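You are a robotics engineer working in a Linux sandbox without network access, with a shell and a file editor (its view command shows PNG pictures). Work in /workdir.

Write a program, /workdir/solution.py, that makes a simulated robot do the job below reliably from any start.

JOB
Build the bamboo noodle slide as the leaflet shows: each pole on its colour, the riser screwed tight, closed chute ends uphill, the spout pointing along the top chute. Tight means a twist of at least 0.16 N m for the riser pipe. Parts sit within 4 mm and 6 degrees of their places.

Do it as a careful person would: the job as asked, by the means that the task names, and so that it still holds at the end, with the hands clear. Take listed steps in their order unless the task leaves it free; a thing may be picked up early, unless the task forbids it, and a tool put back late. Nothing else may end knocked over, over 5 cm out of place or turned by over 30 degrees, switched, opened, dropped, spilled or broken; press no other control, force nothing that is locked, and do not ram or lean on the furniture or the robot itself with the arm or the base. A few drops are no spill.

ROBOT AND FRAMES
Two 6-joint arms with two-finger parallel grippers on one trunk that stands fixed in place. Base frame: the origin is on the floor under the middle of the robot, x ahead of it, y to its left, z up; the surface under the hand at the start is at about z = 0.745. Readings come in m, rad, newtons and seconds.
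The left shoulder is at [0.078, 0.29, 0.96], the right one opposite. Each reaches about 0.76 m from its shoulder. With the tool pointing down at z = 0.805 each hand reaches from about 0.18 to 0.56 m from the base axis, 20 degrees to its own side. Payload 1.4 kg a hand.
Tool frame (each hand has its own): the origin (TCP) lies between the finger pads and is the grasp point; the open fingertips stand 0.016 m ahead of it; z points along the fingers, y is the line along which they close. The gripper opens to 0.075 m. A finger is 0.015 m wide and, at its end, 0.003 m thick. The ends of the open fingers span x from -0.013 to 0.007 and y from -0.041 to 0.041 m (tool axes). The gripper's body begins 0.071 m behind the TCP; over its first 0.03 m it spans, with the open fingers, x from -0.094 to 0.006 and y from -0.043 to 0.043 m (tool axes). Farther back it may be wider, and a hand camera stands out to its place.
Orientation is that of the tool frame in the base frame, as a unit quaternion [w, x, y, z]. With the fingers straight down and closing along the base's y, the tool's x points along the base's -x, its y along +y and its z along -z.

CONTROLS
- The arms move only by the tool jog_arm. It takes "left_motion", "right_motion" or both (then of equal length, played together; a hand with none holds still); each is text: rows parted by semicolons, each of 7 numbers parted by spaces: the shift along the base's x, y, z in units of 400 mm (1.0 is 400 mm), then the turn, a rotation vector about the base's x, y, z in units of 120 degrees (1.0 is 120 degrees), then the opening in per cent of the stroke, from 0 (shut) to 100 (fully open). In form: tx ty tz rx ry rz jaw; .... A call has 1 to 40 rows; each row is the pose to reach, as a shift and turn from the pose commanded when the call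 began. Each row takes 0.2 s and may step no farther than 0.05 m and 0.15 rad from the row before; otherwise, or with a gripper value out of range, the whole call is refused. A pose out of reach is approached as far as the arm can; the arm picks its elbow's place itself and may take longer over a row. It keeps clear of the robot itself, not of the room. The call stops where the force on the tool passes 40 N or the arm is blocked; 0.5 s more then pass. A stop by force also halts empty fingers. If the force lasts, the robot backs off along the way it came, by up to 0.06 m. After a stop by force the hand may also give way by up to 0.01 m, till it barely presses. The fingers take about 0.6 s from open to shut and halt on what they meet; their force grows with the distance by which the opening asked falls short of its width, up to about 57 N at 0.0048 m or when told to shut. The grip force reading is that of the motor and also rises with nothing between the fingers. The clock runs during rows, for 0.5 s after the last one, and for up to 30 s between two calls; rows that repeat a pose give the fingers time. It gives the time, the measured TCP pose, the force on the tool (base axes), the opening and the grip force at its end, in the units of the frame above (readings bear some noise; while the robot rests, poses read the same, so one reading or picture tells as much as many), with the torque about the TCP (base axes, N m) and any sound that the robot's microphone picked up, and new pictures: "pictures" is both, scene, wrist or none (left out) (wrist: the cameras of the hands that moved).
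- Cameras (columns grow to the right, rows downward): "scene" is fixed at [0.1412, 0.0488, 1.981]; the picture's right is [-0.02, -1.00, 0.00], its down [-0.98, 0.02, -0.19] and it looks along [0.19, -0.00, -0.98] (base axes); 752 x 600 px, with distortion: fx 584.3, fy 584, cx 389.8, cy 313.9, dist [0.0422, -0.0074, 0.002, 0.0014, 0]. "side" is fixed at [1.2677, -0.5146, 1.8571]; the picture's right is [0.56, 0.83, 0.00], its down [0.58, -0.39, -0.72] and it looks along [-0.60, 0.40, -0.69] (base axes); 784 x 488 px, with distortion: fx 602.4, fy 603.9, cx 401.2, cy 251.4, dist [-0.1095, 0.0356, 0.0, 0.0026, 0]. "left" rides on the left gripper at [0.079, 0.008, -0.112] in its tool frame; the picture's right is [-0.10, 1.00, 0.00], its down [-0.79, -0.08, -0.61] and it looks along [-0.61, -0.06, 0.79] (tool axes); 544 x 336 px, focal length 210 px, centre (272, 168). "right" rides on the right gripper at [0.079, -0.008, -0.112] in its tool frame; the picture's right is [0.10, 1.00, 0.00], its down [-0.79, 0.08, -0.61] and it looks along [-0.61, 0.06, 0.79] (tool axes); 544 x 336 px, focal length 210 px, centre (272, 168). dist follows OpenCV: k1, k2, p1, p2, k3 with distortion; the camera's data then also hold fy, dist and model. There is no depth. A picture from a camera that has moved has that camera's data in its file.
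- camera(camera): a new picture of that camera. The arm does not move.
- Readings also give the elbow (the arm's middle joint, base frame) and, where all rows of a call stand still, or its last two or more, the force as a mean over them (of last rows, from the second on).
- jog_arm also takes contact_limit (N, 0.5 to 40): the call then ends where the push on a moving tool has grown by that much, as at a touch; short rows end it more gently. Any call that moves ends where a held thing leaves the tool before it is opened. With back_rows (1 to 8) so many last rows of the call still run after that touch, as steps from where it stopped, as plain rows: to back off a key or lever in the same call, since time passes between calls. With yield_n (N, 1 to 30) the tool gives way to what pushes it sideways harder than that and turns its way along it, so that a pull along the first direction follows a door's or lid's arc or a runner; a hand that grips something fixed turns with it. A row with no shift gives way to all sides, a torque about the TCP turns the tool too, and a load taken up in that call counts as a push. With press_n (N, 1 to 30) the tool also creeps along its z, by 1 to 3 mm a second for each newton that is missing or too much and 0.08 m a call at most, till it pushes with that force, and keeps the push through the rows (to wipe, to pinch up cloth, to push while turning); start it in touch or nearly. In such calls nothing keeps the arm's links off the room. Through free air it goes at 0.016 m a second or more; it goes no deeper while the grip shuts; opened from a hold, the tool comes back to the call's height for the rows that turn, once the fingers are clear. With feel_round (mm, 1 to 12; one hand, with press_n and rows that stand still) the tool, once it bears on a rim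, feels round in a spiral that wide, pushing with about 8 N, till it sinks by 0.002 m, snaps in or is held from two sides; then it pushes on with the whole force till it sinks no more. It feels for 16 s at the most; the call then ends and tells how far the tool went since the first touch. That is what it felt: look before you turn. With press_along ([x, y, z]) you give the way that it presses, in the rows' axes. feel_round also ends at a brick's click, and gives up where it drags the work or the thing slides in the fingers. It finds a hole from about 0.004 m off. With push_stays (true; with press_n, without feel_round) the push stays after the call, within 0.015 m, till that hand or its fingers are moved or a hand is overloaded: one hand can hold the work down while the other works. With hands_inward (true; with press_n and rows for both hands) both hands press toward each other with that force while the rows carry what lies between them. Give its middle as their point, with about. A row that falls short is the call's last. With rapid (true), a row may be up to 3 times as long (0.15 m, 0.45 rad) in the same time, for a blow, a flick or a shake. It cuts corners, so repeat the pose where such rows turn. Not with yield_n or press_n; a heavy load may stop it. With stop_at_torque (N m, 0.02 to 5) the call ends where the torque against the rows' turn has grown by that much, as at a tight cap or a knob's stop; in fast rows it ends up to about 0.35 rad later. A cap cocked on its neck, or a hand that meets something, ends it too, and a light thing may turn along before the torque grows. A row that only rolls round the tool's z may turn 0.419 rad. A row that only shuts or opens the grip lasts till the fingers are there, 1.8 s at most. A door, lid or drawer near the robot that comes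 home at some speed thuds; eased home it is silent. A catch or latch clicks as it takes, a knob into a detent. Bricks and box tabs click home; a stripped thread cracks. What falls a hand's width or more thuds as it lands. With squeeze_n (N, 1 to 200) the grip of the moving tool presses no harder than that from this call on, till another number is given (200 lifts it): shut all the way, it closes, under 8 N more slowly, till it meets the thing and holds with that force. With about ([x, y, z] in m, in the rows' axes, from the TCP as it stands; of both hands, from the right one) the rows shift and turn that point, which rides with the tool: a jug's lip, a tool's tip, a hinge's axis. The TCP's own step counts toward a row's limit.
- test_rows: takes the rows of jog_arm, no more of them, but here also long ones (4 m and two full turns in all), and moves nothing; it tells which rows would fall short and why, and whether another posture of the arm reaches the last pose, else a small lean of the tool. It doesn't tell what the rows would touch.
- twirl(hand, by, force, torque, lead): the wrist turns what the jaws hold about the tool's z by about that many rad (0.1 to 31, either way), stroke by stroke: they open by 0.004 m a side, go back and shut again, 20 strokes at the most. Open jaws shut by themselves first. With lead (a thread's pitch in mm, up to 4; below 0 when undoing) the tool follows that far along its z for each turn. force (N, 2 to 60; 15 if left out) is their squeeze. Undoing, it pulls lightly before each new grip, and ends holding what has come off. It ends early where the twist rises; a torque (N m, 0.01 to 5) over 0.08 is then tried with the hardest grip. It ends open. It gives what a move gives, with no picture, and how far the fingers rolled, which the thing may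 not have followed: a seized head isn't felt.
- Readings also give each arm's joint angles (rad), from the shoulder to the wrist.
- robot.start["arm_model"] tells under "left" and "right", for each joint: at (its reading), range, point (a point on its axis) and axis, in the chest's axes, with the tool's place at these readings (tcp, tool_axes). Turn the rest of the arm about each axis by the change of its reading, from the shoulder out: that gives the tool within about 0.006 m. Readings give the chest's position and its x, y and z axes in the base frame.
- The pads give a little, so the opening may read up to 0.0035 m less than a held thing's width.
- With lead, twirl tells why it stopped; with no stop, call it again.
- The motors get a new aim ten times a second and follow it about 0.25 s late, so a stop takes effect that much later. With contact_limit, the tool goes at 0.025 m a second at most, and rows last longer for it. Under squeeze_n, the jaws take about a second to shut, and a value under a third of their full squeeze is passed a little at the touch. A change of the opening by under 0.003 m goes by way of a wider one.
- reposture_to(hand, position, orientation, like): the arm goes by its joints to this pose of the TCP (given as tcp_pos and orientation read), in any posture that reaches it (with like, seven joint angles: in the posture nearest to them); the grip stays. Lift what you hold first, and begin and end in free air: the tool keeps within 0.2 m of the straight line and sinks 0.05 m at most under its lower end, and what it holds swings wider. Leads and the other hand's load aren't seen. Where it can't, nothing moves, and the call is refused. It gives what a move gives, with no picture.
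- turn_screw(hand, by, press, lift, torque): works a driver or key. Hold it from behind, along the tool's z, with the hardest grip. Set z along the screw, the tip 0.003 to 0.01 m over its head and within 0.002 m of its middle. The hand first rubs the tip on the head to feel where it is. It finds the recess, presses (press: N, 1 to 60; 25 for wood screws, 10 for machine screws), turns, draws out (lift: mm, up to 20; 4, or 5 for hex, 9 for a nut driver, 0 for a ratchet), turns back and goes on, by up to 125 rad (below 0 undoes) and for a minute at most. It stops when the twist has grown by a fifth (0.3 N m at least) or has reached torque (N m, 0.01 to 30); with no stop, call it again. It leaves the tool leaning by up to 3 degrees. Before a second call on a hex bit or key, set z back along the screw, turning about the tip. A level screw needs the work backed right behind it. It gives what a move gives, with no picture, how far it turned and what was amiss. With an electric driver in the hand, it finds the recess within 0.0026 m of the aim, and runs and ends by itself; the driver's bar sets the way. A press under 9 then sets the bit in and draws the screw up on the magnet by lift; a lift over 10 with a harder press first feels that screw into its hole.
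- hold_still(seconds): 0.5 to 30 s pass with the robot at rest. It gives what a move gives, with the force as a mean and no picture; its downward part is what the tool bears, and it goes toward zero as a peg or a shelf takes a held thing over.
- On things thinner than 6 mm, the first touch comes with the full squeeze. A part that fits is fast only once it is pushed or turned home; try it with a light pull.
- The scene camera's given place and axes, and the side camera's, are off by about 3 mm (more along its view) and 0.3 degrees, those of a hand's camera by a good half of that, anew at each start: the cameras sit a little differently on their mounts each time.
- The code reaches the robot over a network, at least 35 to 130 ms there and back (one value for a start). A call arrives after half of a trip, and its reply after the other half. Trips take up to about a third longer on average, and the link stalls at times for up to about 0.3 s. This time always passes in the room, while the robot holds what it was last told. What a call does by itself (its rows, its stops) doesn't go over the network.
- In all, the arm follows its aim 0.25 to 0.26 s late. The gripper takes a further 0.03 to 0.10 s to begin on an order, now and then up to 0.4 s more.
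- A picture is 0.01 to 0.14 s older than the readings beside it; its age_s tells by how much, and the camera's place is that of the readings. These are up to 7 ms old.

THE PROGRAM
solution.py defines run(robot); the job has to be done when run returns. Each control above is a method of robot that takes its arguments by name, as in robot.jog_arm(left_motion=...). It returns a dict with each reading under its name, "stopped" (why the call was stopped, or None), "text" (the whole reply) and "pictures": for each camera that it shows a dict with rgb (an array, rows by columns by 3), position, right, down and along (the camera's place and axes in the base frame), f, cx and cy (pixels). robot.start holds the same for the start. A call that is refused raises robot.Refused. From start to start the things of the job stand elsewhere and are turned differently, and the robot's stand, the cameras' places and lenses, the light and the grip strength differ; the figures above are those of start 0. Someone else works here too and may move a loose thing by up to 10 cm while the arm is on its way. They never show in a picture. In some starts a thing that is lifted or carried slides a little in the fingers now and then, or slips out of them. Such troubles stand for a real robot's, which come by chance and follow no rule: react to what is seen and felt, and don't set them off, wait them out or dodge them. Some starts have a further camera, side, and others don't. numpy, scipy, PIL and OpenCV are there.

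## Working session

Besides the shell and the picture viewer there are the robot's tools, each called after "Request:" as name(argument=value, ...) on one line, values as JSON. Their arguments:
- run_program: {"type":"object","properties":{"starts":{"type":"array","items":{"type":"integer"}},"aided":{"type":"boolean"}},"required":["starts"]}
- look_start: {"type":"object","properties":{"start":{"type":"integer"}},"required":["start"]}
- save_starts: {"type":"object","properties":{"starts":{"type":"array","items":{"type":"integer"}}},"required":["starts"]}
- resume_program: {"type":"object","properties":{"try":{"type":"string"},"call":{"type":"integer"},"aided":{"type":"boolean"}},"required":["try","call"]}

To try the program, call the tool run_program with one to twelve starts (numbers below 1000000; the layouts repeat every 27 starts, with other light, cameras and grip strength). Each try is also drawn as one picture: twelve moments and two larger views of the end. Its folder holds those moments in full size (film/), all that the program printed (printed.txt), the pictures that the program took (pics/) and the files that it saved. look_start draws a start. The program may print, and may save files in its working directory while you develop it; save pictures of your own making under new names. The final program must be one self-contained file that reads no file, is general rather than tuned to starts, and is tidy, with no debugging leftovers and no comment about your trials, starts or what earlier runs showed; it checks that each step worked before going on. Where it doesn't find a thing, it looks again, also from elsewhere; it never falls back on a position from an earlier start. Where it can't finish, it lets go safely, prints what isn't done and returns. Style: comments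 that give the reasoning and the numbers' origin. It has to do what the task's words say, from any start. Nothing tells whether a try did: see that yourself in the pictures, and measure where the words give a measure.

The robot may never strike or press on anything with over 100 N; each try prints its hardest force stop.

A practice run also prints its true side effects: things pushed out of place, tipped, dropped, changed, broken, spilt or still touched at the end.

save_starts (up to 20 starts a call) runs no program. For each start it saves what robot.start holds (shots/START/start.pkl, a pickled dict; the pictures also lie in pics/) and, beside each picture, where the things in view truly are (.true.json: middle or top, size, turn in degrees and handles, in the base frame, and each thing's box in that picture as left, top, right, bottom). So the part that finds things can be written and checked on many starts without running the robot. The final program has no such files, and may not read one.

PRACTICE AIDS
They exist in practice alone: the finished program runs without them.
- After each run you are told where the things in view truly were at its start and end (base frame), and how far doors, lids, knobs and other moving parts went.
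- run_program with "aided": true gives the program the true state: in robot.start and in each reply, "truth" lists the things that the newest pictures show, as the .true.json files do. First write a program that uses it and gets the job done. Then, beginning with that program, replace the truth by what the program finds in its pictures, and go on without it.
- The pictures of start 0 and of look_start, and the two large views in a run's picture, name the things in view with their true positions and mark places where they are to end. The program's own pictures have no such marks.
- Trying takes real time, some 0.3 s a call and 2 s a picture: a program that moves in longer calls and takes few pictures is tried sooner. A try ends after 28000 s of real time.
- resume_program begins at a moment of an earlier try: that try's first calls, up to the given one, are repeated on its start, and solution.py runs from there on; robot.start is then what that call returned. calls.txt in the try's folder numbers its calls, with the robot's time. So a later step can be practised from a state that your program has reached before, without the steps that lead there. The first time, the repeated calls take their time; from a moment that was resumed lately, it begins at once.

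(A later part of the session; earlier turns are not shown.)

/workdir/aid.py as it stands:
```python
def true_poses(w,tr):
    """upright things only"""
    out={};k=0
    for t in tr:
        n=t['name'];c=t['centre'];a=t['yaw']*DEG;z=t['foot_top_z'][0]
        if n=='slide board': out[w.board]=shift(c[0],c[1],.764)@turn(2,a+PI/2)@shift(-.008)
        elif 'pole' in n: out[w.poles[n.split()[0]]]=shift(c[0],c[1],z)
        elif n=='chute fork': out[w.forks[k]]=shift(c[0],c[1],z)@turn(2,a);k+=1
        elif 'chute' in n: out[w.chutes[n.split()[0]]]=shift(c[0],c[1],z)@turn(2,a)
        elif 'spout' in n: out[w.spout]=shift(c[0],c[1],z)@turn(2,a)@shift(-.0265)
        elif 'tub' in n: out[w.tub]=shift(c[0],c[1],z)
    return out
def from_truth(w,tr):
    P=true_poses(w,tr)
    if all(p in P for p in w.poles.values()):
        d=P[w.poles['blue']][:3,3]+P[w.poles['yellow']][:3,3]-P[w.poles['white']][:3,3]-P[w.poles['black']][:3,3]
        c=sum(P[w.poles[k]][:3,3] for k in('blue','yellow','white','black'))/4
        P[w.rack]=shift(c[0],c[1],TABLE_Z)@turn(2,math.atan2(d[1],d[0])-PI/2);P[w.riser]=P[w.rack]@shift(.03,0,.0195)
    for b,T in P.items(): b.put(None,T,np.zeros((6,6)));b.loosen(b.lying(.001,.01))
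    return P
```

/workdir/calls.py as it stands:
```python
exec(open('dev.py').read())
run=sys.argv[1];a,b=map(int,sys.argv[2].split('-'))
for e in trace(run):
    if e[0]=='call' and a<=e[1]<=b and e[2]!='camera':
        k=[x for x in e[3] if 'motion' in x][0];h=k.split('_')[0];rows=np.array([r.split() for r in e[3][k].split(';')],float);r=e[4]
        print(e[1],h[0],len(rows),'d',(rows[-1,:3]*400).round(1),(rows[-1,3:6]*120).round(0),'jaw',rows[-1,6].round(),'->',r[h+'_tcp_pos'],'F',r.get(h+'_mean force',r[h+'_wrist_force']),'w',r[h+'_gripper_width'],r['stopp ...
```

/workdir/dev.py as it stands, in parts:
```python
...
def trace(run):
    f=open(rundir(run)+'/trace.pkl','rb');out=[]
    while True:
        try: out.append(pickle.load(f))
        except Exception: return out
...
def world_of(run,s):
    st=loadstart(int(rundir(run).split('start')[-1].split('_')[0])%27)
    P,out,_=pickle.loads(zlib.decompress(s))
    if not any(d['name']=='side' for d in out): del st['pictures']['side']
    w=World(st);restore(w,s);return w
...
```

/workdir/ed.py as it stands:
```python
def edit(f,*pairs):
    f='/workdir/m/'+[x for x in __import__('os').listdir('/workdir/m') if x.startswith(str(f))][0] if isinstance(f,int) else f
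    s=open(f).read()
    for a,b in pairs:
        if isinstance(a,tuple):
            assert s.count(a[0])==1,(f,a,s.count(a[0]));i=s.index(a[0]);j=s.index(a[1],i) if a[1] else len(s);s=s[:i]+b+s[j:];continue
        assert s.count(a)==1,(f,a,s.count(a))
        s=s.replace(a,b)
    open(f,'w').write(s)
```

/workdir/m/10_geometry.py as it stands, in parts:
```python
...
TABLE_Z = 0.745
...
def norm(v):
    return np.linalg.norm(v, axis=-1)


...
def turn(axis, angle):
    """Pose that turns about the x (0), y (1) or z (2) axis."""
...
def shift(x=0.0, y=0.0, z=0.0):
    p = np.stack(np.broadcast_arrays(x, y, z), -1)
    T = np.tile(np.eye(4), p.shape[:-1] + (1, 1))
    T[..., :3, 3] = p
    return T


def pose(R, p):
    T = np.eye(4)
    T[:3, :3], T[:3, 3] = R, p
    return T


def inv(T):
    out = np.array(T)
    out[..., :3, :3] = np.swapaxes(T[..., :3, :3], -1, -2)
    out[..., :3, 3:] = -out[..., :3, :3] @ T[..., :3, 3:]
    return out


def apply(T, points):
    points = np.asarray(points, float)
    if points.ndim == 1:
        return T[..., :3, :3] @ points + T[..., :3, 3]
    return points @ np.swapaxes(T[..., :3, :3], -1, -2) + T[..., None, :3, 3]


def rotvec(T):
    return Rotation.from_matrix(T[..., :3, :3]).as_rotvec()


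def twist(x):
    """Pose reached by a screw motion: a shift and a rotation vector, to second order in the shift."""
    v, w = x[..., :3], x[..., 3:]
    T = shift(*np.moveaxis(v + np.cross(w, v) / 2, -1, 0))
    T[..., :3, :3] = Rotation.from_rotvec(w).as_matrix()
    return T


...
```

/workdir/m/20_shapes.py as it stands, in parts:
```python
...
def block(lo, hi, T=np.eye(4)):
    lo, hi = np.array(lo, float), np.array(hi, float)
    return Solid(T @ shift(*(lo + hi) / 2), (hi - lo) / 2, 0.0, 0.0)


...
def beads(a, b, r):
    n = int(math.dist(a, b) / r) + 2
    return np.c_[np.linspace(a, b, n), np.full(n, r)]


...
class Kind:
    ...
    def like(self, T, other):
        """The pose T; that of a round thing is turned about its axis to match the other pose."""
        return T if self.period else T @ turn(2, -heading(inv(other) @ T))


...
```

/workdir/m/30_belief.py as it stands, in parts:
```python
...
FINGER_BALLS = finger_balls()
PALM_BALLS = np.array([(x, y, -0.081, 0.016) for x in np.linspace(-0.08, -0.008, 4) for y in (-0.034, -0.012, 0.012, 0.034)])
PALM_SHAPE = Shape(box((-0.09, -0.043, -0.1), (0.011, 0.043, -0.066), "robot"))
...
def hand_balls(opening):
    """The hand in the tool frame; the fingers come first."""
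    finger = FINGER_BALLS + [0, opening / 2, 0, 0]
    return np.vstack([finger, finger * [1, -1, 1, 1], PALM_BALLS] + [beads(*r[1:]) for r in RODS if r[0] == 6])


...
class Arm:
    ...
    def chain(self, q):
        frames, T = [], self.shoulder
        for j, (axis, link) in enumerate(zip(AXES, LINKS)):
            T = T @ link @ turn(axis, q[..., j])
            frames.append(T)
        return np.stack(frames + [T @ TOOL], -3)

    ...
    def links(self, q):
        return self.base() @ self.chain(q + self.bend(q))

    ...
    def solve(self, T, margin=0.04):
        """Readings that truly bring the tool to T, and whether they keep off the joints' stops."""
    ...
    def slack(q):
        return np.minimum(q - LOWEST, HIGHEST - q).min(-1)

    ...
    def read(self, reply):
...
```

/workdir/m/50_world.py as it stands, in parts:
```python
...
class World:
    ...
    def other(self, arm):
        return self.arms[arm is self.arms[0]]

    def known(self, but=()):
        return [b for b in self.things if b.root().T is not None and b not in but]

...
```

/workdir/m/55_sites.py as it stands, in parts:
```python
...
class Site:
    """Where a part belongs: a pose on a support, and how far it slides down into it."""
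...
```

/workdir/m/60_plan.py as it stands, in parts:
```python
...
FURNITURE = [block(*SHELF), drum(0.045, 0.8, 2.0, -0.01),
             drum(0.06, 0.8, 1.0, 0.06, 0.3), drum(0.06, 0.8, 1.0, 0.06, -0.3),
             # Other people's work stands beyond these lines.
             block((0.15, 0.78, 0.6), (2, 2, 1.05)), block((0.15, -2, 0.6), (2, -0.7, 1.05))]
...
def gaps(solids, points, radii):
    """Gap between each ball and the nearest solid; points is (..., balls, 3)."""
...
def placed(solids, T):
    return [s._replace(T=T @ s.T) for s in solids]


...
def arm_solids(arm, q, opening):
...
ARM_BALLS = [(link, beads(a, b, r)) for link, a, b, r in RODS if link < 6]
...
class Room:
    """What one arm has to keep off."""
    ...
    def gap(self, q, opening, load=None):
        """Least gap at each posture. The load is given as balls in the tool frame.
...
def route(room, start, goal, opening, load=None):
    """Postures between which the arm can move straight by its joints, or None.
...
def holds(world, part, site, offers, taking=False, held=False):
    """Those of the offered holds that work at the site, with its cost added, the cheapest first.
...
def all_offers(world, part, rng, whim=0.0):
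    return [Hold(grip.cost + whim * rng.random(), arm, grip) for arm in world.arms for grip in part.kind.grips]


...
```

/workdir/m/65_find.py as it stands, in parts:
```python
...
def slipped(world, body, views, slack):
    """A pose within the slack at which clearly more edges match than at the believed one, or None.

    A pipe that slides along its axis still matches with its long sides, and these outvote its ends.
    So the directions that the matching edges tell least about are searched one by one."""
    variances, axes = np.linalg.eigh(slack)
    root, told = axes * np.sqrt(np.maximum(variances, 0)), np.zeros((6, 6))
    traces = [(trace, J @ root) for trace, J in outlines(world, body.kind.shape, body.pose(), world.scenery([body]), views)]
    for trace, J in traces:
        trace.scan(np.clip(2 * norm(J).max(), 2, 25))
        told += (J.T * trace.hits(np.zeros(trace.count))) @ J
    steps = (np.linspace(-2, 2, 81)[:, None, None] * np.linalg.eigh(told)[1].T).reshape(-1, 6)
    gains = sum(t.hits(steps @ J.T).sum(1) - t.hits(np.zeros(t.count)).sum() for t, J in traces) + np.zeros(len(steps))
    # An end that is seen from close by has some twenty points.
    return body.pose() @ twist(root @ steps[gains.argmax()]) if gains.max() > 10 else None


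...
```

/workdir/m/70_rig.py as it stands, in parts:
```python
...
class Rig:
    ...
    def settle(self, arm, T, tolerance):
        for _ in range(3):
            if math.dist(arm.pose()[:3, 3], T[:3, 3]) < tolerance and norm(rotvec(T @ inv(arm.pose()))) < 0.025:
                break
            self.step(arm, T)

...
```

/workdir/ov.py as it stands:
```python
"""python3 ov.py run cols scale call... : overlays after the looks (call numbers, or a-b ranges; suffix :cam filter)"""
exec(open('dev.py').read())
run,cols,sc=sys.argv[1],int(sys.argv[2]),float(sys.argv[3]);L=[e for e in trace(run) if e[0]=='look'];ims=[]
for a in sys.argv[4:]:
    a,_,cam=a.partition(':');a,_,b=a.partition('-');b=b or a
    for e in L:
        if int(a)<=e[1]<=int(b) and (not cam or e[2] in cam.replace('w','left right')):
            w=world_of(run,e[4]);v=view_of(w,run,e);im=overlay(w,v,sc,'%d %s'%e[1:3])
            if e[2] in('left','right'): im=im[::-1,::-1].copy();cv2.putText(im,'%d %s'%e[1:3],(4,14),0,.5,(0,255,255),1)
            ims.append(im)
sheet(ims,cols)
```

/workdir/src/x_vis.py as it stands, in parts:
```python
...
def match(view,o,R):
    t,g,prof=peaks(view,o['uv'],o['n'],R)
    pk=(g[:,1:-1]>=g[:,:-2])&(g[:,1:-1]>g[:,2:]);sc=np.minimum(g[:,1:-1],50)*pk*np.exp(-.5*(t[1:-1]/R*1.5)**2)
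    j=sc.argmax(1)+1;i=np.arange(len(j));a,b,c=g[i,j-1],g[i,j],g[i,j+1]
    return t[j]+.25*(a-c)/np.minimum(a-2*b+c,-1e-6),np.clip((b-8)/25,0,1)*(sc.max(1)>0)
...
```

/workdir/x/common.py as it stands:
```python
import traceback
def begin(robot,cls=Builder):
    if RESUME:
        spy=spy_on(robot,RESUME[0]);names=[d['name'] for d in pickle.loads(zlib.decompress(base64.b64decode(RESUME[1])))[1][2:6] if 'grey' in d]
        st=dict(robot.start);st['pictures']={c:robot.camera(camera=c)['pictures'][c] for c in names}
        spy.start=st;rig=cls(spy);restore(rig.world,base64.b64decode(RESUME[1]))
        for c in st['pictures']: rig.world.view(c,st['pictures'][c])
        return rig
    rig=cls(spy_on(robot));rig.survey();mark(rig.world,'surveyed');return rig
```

```bash
cd /workdir && show(){ awk -v a=$2 -v b=$3 'match($0,/\[[0-9]+/){n=substr($0,RSTART+1,RLENGTH-1)+0; if(n>=a&&n<=b)print}' runs/$1/log.txt; }; show 019_start14 405 440 | grep -vE "MARK|inspect" | cut -c1-140 | head -14; python3 calls.py 019_start14 421-423 | cut -c1-220; grep -E "RESULT (tub|strainer)|TROUBLE|PLAN (tub|str)" runs/019_start14/log.txt | cut -c1-125 | sed -n '3,14p;30,40p'; cat > show.sh <<'EOF'
#!/bin/bash
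awk -v a=$2 -v b=$3 'match($0,/\[[0-9]+/){n=substr($0,RSTART+1,RLENGTH-1)+0; if(n>=a&&n<=b)print}' /workdir/runs/$1/log.txt | grep -vE "MARK|inspect \[\]" | cut -c1-${5:-140} | head -${4:-25}
EOF
chmod +x show.sh
```

```text
[406 796s] load fork [ 0.0008  0.      0.0002 -0.0234  0.0178  0.0048] [157.3979 185.    ] 0.0214
[406 796s]  down [0.5736 2.9098 0.3835] [1.  0.  3.5]
[411 801s] RESULT fork site [-0.3518  0.2936  0.0223] [0.211  0.349  0.1046] [167.0548 208.    ] True
[415 814s] PLAN spout right [ 0.28   -0.2212  0.745 ] 4.71 [ 0.0007 -0.0002  0.0243] [-0.483   0.1294 -0.866 ] 0.032
[417 827s] pregrasp spout [ 78.9746 124.    ] [-0.0002  0.0009 -0.     -0.      0.0008 -0.0118]
   [423] jog_arm {} stops so far: 1, the hardest at 44 N|stopped in row 3 (right hand): the force on the tool passed its limit at 44 N (the 
[423 834s] TROUBLE the right arm was stopped: stopped in row 3 (right hand): the force on the tool passed its limit at 44 N (the readings ar
   [424] jog_arm {} stops so far: 1, the hardest at 44 N  
[426 840s] PLAN fork right direct 1.20 [-0.     -0.0085  0.0201] [ 0.      0.7071 -0.7071] 0.022
   [427] jog_arm {} stops so far: 1, the hardest at 44 N  
[428 846s] pregrasp fork [51.1363 58.    ] [-0.     -0.0006  0.0002 -0.0026 -0.0003 -0.0001]
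   [429] jog_arm {} stops so far: 1, the hardest at 44 N  
   [431] jog_arm {} stops so far: 1, the hardest at 44 N  
   [432] jog_arm {} stops so far: 1, the hardest at 44 N  
421 r 4 d [ -5.8   4.  -13.9] [-0. -0.  0.] jaw 67.0 -> [0.192, -0.2928, 0.7804] F [0.8, -7.9, 21.4] w 0.0493 
422 r 4 d [ -4.3   2.  -11.5] [-0.  0.  0.] jaw 67.0 -> [0.1907, -0.2907, 0.778] F [-0.1, -11.1, 31.0] w 0.0492 
423 r 3 d [-2.9 -0.1 -9.2] [-1.  0.  1.] jaw 67.0 -> [0.1902, -0.2892, 0.7847] F [-0.1, -2.0, 5.4] w 0.0499 stopped in row 3 (right hand): the force on the tool passed its limit at 44 N (the readings are from after the s
[599 1126s] PLAN tub left direct 0.42 [-0.002  0.063  0.044] [ 0.  0. -1.] 0.006
[627 1170s] PLAN tub left direct 0.40 [-0.002  0.063  0.044] [ 0.  0. -1.] 0.006
[663 1234s] RESULT tub site [ 0.3119 -0.486   0.4495] [ 0.0012  0.0245 -0.    ] [288.6677 351.    ] True
[668 1250s] PLAN strainer left direct 0.48 [-0.004   0.0632  0.0321] [ 0.2588 -0.2008 -0.9448] 0.0114
[685 1280s] RESULT strainer station [-0.5542  0.1801 -0.0001] [0. 0. 0.] [  8.6436 152.    ] False
[687 1280s] TROUBLE the strainer did not stay where it was put
[690 1290s] PLAN strainer left direct 0.73 [-0.004   0.0632  0.0321] [ 0.2588 -0.2008 -0.9448] 0.0114
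[724 1350s] RESULT strainer site [ 2.2352  1.4423 -0.8188] [-0.015  -0.1168 -0.    ] [228.6602 265.    ] True
```

```bash
cd /workdir && grep -E "PLAN spout|RESULT spout|SHOVED spout|then" runs/019_start14/log.txt | grep -v "then direct" | cut -c1-110 | head -9; grep -E "RESULT" runs/019_start14/log.txt | cut -c1-105 | sed -n '15,20p;28,34p'; python3 ov.py 019_start14 2 1.1 417 419 685 724 >/dev/null
```

```text
[415 814s] PLAN spout right [ 0.28   -0.2212  0.745 ] 4.71 [ 0.0007 -0.0002  0.0243] [-0.483   0.1294 -0.866 ]
[550 1044s] then [ 0.3352 -0.1788  0.745 ] 2.01
[677 1262s] then [ 0.2518 -0.2094  0.745 ] 1.64
[853 1556s] PLAN spout right [ 0.3216 -0.2539  0.745 ] 3.05 [0.0008 0.     0.0243] [-0.5    0.    -0.866] 0.03
[868 1575s] SHOVED spout [105.4118 158.    ] [ 0.195  -0.2897  0.7454] -0.4338
[911 1638s] PLAN spout right [ 0.3487 -0.2268  0.745 ] 2.97 [0.0008 0.     0.0243] [-0.5    0.    -0.866] 0.03
[920 1653s] then [ 0.3319 -0.2318  0.745 ] 2.22
[929 1670s] RESULT spout station [ 0.5344 -2.7537  0.0145] [0.0027 0.0033 0.895 ] [ 59.6678 111.    ] True
[1420 2405s] PLAN spout left direct 1.00 [ 0.0043 -0.0025  0.0211] [-0.6124  0.3536 -0.7071] 0.032
[724 1350s] RESULT strainer site [ 2.2352  1.4423 -0.8188] [-0.015  -0.1168 -0.    ] [228.6602 265.    ] 
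[766 1414s] RESULT medium chute site [-0.7349 -0.1845  0.6829] [ 0.0446  0.6338 -0.0087] [279.1998 346.  
[809 1479s] RESULT short chute site [-0.8413  0.1862  0.7088] [-0.0833 -0.138  -0.0548] [329.3819 387.   
[849 1543s] RESULT long chute site [1.8445 1.238  0.3551] [ 0.0993  0.1407 -0.501 ] [440.7297 523.    ] T
[906 1624s] RESULT long chute site [ 1.6805  1.972  -0.0485] [-0.1256 -0.0247 -0.1053] [240.65 343.  ] Tr
[929 1670s] RESULT spout station [ 0.5344 -2.7537  0.0145] [0.0027 0.0033 0.895 ] [ 59.6678 111.    ] Tru
[1254 2147s] RESULT long chute site [2.1229 3.1409 0.0188] [0.2079 0.0574 0.0731] [128.4503 204.    ] Tru
[1295 2210s] RESULT long chute site [0.2747 2.4599 0.4238] [-0.0718  0.1158  0.1792] [248.213 381.   ] Tr
[1335 2272s] RESULT long chute site [2.7574 2.538  0.6607] [-0.4027  0.2236  0.0495] [191.21 311.  ] True
[1375 2334s] RESULT long chute site [1.7676 2.99   0.5036] [-0.1234  0.0695  0.0625] [194.4774 304.    ] 
[1415 2392s] RESULT long chute site [ 0.6564  1.4331 -0.0869] [-0.1539 -0.022  -0.3703] [290.4 410. ] Tru
[1454 2456s] RESULT spout site [-1.2574  0.8547 -0.7668] [-0.2842  0.2328 -2.3923] [127.2734 171.    ] Tr
```

View /workdir/v/m.png

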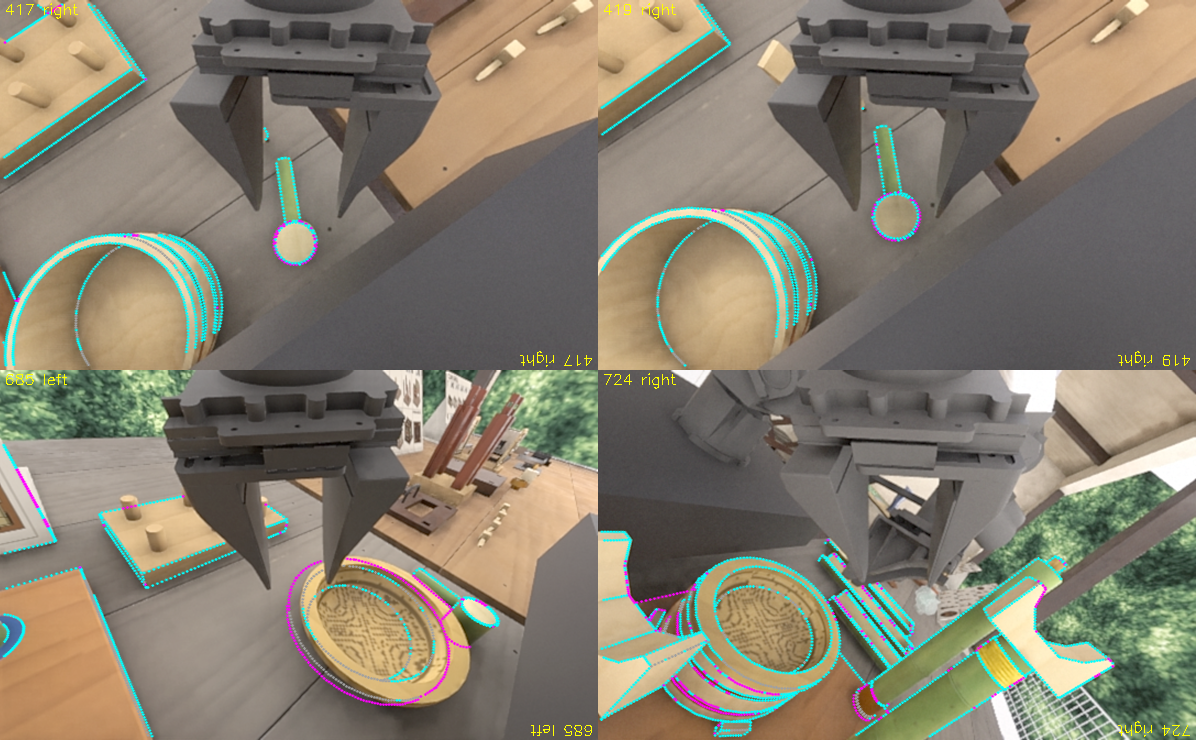

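```bash
cd /workdir && cat > near.py <<'EOF'
"""python3 near.py run call arm ...: what the arm was nearest to after these calls"""
exec(open('dev.py').read())
run=sys.argv[1];tr=trace(run)
for a in sys.argv[2:]:
    n=int(a);c=[e for e in tr if e[0]=='call' and e[1]==n][0];e=[e for e in tr if e[0]=='look' and e[1]<=n][-1];w=world_of(run,e[4]);w.read(c[4])
    arm=w.arms['right_motion' in c[3]];F=arm.links(arm.q);B=[('hand%d'%i,apply(F[6],b[:3]),b[3],b[:3]) for i,b in enumerate(hand_balls(arm.width))]
    B+=[('link%d'%k,apply(F[k],b[:3]),b[3],b[:3]) for k,bs in ARM_BALLS for b in bs]
    P=np.array([b[1] for b in B]);r=np.array([b[2] for b in B]);o=[]
    for name,S in [('furn%d'%i,[s]) for i,s in enumerate(FURNITURE)]+[(b.name,placed(b.kind.solids,b.pose())) for b in w.known()]+[('table',[block((-1,-1,0),(1,1,TABLE_Z))]),('other',arm_solids(w.other(arm),w.other(arm).q,.075))]:
        g=gaps(S,P,r);k=g.argmin();o.append((g[k],'%s %.0f %s%s@%s'%(name,g[k]*1e3,B[k][0],(B[k][3]*1e3).round().astype(int),(P[k]*1e3).round().astype(int))))
    print(n,arm.name,'F',arm.force,'M',arm.moment,'slack %.2f'%arm.slack(arm.q),' | '.join(x for g,x in sorted(o)[:3]))
EOF
python3 near.py 019_start14 420 421 422; ./show.sh 019_start3 552 563; ./show.sh 019_start3 720 729;  ./show.sh 019_start3 890 965 | grep -v TROUBLE
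```

```text
420 right F [-0.4 -2.9  8.3] M [-0.24 -0.83 -0.28] slack 0.71 furn0 4 hand29[  4 -28  -9]@[ 173 -316  793] | spout 8 hand24[  5 -27   7]@[ 167 -309  780] | fork 11 hand21[-65  30 -58]@[ 275 -326  799]
421 right F [ 0.8 -7.9 21.4] M [-0.6  -2.04 -0.75] slack 0.69 furn0 4 hand32[  2 -30 -19]@[ 175 -319  798] | spout 7 hand23[ -3 -27  14]@[ 168 -309  768] | fork 9 hand21[-65  30 -58]@[ 273 -324  798]
422 right F [ -0.1 -11.1  31. ] M [-0.83 -2.8  -1.05] slack 0.68 furn0 3 hand32[  2 -30 -19]@[ 174 -317  796] | spout 7 hand23[ -3 -27  14]@[ 166 -307  765] | fork 7 hand21[-65  30 -58]@[ 271 -323  795]
[553 925s] PLAN fork right direct 1.51 [-0.     -0.0343  0.0315] [ 0.      0.6088 -0.7934] 0.022
[555 932s] pregrasp fork [62.4341 65.    ] [-0.      0.0007 -0.0001  0.0008 -0.0013 -0.0033]
[561 938s] at [ 0.007   0.0007  0.0032 -0.0045  0.0076  0.0012] [ 7.1  1.8 -1.1]
[562 940s] TROUBLE the hand does not get to the fork
[725 1213s] at [-0.0005 -0.0001  0.0001  0.003   0.0073 -0.0021] [-1.4 -1.3  0.4]
[726 1214s] shut 0.004 0.052 [ 1.52 -0.05  3.66]
[728 1218s] TROUBLE the medium chute does not lie well in the fingers
[891 1475s] RESULT spout station [ 0.9542 -3.2979 -0.0229] [-0.0046  0.0084  0.4893] [ 78.0074 126.    ] True
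[894 1479s] PLAN spout left direct 1.60 [-0.0018 -0.0011  0.0239] [ 0.6124  0.3536 -0.7071] 0.032
[896 1484s] pregrasp spout [ 88.9302 132.    ] [ 0.0003 -0.0001 -0.0001 -0.0005 -0.0004 -0.0085]
[902 1491s] at [-0.0008 -0.0029 -0.0043  0.0089 -0.0202 -0.011 ] [-5.3  4.  18.6]
[906 1497s] PLAN spout left direct 2.01 [-0.0018 -0.0011  0.0239] [ 0.6124  0.3536 -0.7071] 0.032
[908 1502s] pregrasp spout [ 94.5359 133.    ] [ 0.0002  0.0003 -0.0001 -0.0008 -0.0004  0.0005]
[914 1509s] at [-0.0002 -0.0023 -0.0054  0.0064 -0.0093 -0.0103] [-9.4  5.8 17.8]
[918 1516s] PLAN spout left direct 1.93 [-0.0018 -0.0011  0.0239] [ 0.6124  0.3536 -0.7071] 0.032
[920 1520s] pregrasp spout [ 93.7982 132.    ] [-0.      0.0002 -0.0001 -0.0007  0.0014  0.0043]
[926 1527s] at [ 0.0016 -0.0015 -0.0051  0.0083  0.0051 -0.0109] [-9.9  0.8 16.7]
[930 1534s] PLAN spout left direct 2.42 [-0.0018 -0.0011  0.0239] [ 0.6124  0.3536 -0.7071] 0.032
[932 1538s] pregrasp spout [ 98.8681 134.    ] [-0.0001 -0.0001 -0.0001 -0.0007  0.001   0.0052]
[938 1545s] at [-0.0002 -0.0018 -0.0054  0.0054 -0.007  -0.0105] [-10.5   1.9  18.3]
[942 1552s] PLAN spout left direct 2.96 [-0.0018 -0.0011  0.0239] [ 0.6124  0.3536 -0.7071] 0.032
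[944 1556s] pregrasp spout [ 90.2643 130.    ] [ 0.0005  0.0004 -0.     -0.0012  0.0014 -0.0017]
[950 1563s] at [-0.0008 -0.0031 -0.0043  0.0088 -0.0169 -0.0093] [-10.1   5.8  11.6]
[954 1570s] PLAN spout left direct 2.73 [-0.0018 -0.0011  0.0239] [ 0.6124  0.3536 -0.7071] 0.032
[956 1574s] pregrasp spout [ 88.7525 126.    ] [-0.      0.0002 -0.0001 -0.0012  0.0022  0.    ]
[962 1581s] at [-0.0002 -0.0023 -0.0041  0.0049 -0.0093 -0.007 ] [-8.7  5.  13.8]
[963 1582s] shut 0.0307 0.032 [-6.59  4.93 13.36]
```

```bash
cd /workdir && python3 near.py 019_start3 559 561 900 902 914; python3 near.py 018_start1 1084; python3 ov.py 019_start3 2 1.1 720 722 898 >/dev/null; ./show.sh 019_start3 715 724
```

```text
559 right F [0.3 0.1 1.3] M [-0.01  0.04  0.  ] slack 0.99 fork 9 hand2[ 5 22  7]@[ 632 -147  765] | table 13 hand0[ 5 22 14]@[ 635 -146  760] | rack 13 hand73[  83    0 -118]@[ 514 -221  818]
561 right F [ 7.1  1.8 -1.1] M [-0.06  0.    0.02] slack 0.99 table 8 hand22[  5 -22  14]@[ 649 -188  755] | fork 8 hand22[  5 -22  14]@[ 649 -188  755] | rack 11 hand73[  83    0 -118]@[ 510 -222  814]
900 left F [-2.3  3.4  7.1] M [ 0.82  0.82 -0.11] slack 0.84 spout 8 hand2[ 5 27  7]@[244 419 773] | table 14 hand44[-80 -34 -81]@[208 551 775] | furn0 21 hand59[ -8  34 -81]@[191 467 826]
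902 left F [-5.3  4.  18.6] M [ 1.26  1.8  -0.09] slack 0.85 spout 6 hand1[-3 27 14]@[245 420 759] | table 12 hand23[ -3 -27  14]@[285 457 759] | furn0 22 hand59[ -8  34 -81]@[194 466 824]
914 left F [-9.4  5.8 17.8] M [1.64 1.53 0.36] slack 0.85 spout 7 hand1[-3 27 14]@[245 419 760] | table 13 hand44[-80 -34 -81]@[208 550 774] | furn0 22 hand59[ -8  34 -81]@[193 466 825]
1084 left F [-0.4  3.5  6.1] M [ 0.54  0.38 -0.13] slack 0.39 spout 7 hand4[ 5 27  0]@[481 187 772] | table 10 hand1[-3 27 14]@[481 183 757] | board 11 hand47[-80  34 -81]@[453 301 773]
[717 1202s] chutes 55.1175 [7.875, 4.0, 4.0]
[717 1202s] PLAN medium chute left direct 0.18 [ 0.002 -0.     0.024] [-0.  0. -1.] 0.052
[719 1207s] pregrasp medium chute [175.3165 193.    ] [ 0.0002  0.0002  0.0001  0.0004 -0.0004 -0.0007]
```

View /workdir/v/m.png

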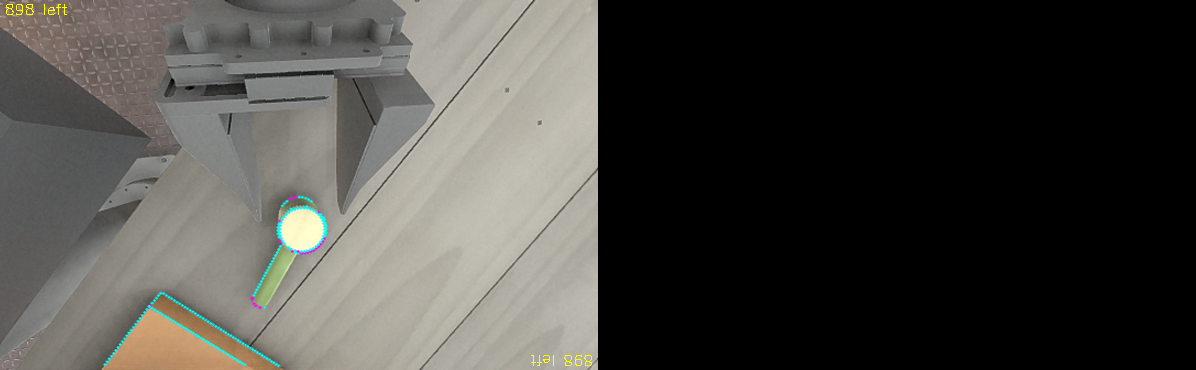

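```bash
cd /workdir && cat > e6.py <<'EOF'
exec(open('ed.py').read())
edit(30,("PALM_BALLS = np.array([(x, y, -0.081, 0.016) for x in np.linspace(-0.08, -0.008, 4) for y in (-0.034, -0.012, 0.012, 0.034)])",
'''# The palm, and the fingers' slide along its back edge, which is what comes lowest on a tilted hand.
PALM_BALLS = np.vstack([[(x, y, -0.081, 0.016) for x in np.linspace(-0.08, -0.008, 4) for y in (-0.034, -0.012, 0.012, 0.034)],
                        beads((-0.092, -0.036, -0.066), (-0.092, 0.036, -0.066), 0.01)])'''))
edit(70,('''            if math.dist(arm.pose()[:3, 3], T[:3, 3]) < tolerance and norm(rotvec(T @ inv(arm.pose()))) < 0.025:
                break
''','''            there = math.dist(arm.pose()[:3, 3], T[:3, 3]) < tolerance and norm(rotvec(T @ inv(arm.pose()))) < 0.025
            # Friction reads as some 5 N. At twice that the hand touches something, and more steps would lean on it.
            if there or norm(arm.force) > 10:
                break
'''))
edit(65,('''    # An end that is seen from close by has some twenty points.
    return body.pose() @ twist(root @ steps[gains.argmax()]) if gains.max() > 10 else None
''','''    step, points = twist(root @ steps[gains.argmax()]), body.kind.shape.points
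    far = norm(apply(body.kind.like(step, np.eye(4)), points) - points).max() > 0.0025
    # An end that is seen from close by has some twenty points.
    return body.pose() @ step if far and gains.max() > 10 else None
'''))
EOF
python3 e6.py; cat > t.py <<'EOF'
exec(open('dev.py').read())
for run,n in (('019_start10',35),('019_start24',32)):
    m=[e for e in trace(run) if e[0]=='mark' and e[1]<=n][-1];w=world_of(run,m[3]);rng=np.random.default_rng(0);b=w.board
    H=holds(w,b,Site(None,b.pose(),0.),all_offers(w,b,rng));h=H[0];a=h.arm
    goal,ok=a.solve(shift(*h.way_in)@b.pose()@h.copy@h.grip.T);room=Room(w,a)
    print(len(H),a.name,ok,a.aimed,goal,room.gap(np.array([a.aimed,goal]),h.grip.opening),[apply(inv(a.shoulder @ turn(2, q[0])) @ a.chain(q)[4], np.zeros(3)) for q in (a.aimed,goal)])
    print(room.gap(np.linspace(a.aimed,goal,16),h.grip.opening).round(3),route(room,a.aimed,goal,h.grip.opening) is not None)
EOF
python3 t.py
```

```text
14 left True [ 1.3 -0.6  2.1  0.9  0.   0. ] [-0.7542 -0.0501  2.3496  0.7848 -0.0001 -0.724 ] [0.04   0.0115] [array([0.1611, 0.    , 0.2405]), array([ 0.2338, -0.    ,  0.0714])]
[ 0.04   0.04   0.04   0.04   0.04   0.04   0.04   0.04   0.04   0.04   0.04   0.04   0.04   0.013 -0.005  0.011] False
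16 left True [ 1.3 -0.6  2.1  0.9  0.   0. ] [-0.962   0.2678  1.9916  0.8527 -0.0103 -0.8361] [0.04   0.0115] [array([0.1611, 0.    , 0.2405]), array([0.3193, 0.    , 0.0713])]
[ 0.04   0.04   0.04   0.04   0.04   0.04   0.04   0.04   0.04   0.04   0.04   0.04   0.04   0.04  -0.001  0.011] False
```

```bash
cd /workdir && ls && wc -l m/* && cat build.py && cat x/full.py
```

```text
aid.py
build.py
bundle.py
cal.pkl
calls.py
chk.py
crop.py
dev.py
dims.py
dry.py
e1.py
e2.py
e3.py
e4.py
e5.py
e6.py
ed.py
fake.py
feas.py
hpar.pkl
k0.py
lit.py
m
m_bak1
m_bak2
m_bak3
mkw.py
mont.py
near.py
ov.py
pics
pre.py
qpar.pkl
rec.py
runs
shots
show.sh
shp0.py
sm.py
solution.py
src
start0
stats.py
stiff.py
t.py
t2.py
t21.py
t_flip.py
t_fork.py
t_stiff.py
util.py
v
why.py
worlds.pkl
x
zoom.py
   155 m/10_geometry.py
   316 m/20_shapes.py
   262 m/30_belief.py
   213 m/40_sight.py
   137 m/50_world.py
    64 m/55_sites.py
   314 m/60_plan.py
   270 m/65_find.py
   139 m/70_rig.py
   230 m/75_hands.py
   109 m/80_screw.py
   255 m/85_build.py
  2464 total
"""python3 build.py [tail.py [try call]]"""
import sys,glob,pickle,base64
src='\n\n'.join(open(f).read().rstrip('\n')+'\n' for f in sorted(glob.glob('/workdir/m/[1-9]*.py')))
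if len(sys.argv)>1:
    src+='\n'+open('/workdir/rec.py').read()
    res=None
    if len(sys.argv)>2:
        f=open(sorted(glob.glob('/workdir/runs/'+sys.argv[2]+'*'))[0]+'/trace.pkl','rb')
        while True:
            e=pickle.load(f)
            if e[0]=='look' and str(e[1])==sys.argv[3]: e=('mark',e[1],'look',e[4]);break
            if e[0]=='mark' and (str(e[1])==sys.argv[3] or e[2]==sys.argv[3]): break
        res=(e[1],base64.b64encode(e[3]).decode());print('resume at call',e[1],e[2])
    src+='\nRESUME=%r\n'%(res,)+open('/workdir/x/common.py').read()+open(sys.argv[1]).read()
open('/workdir/solution.py','w').write(src)
compile(src,'s','exec')
def run(robot):
    rig=None
    try:
        rig=begin(robot);rig.build();rig.finish();w=rig.world
        for step in rig.steps:
            for site,parts in step:
                for p in parts:
                    if p.site is site: m=site.miss(p);say('FINAL',p.name,(m[:3,3]*1e3).round(1),(rotvec(m)/DEG).round(1))
    except Exception: note(traceback.format_exc());print(traceback.format_exc()[-600:])
    finally: done()
```

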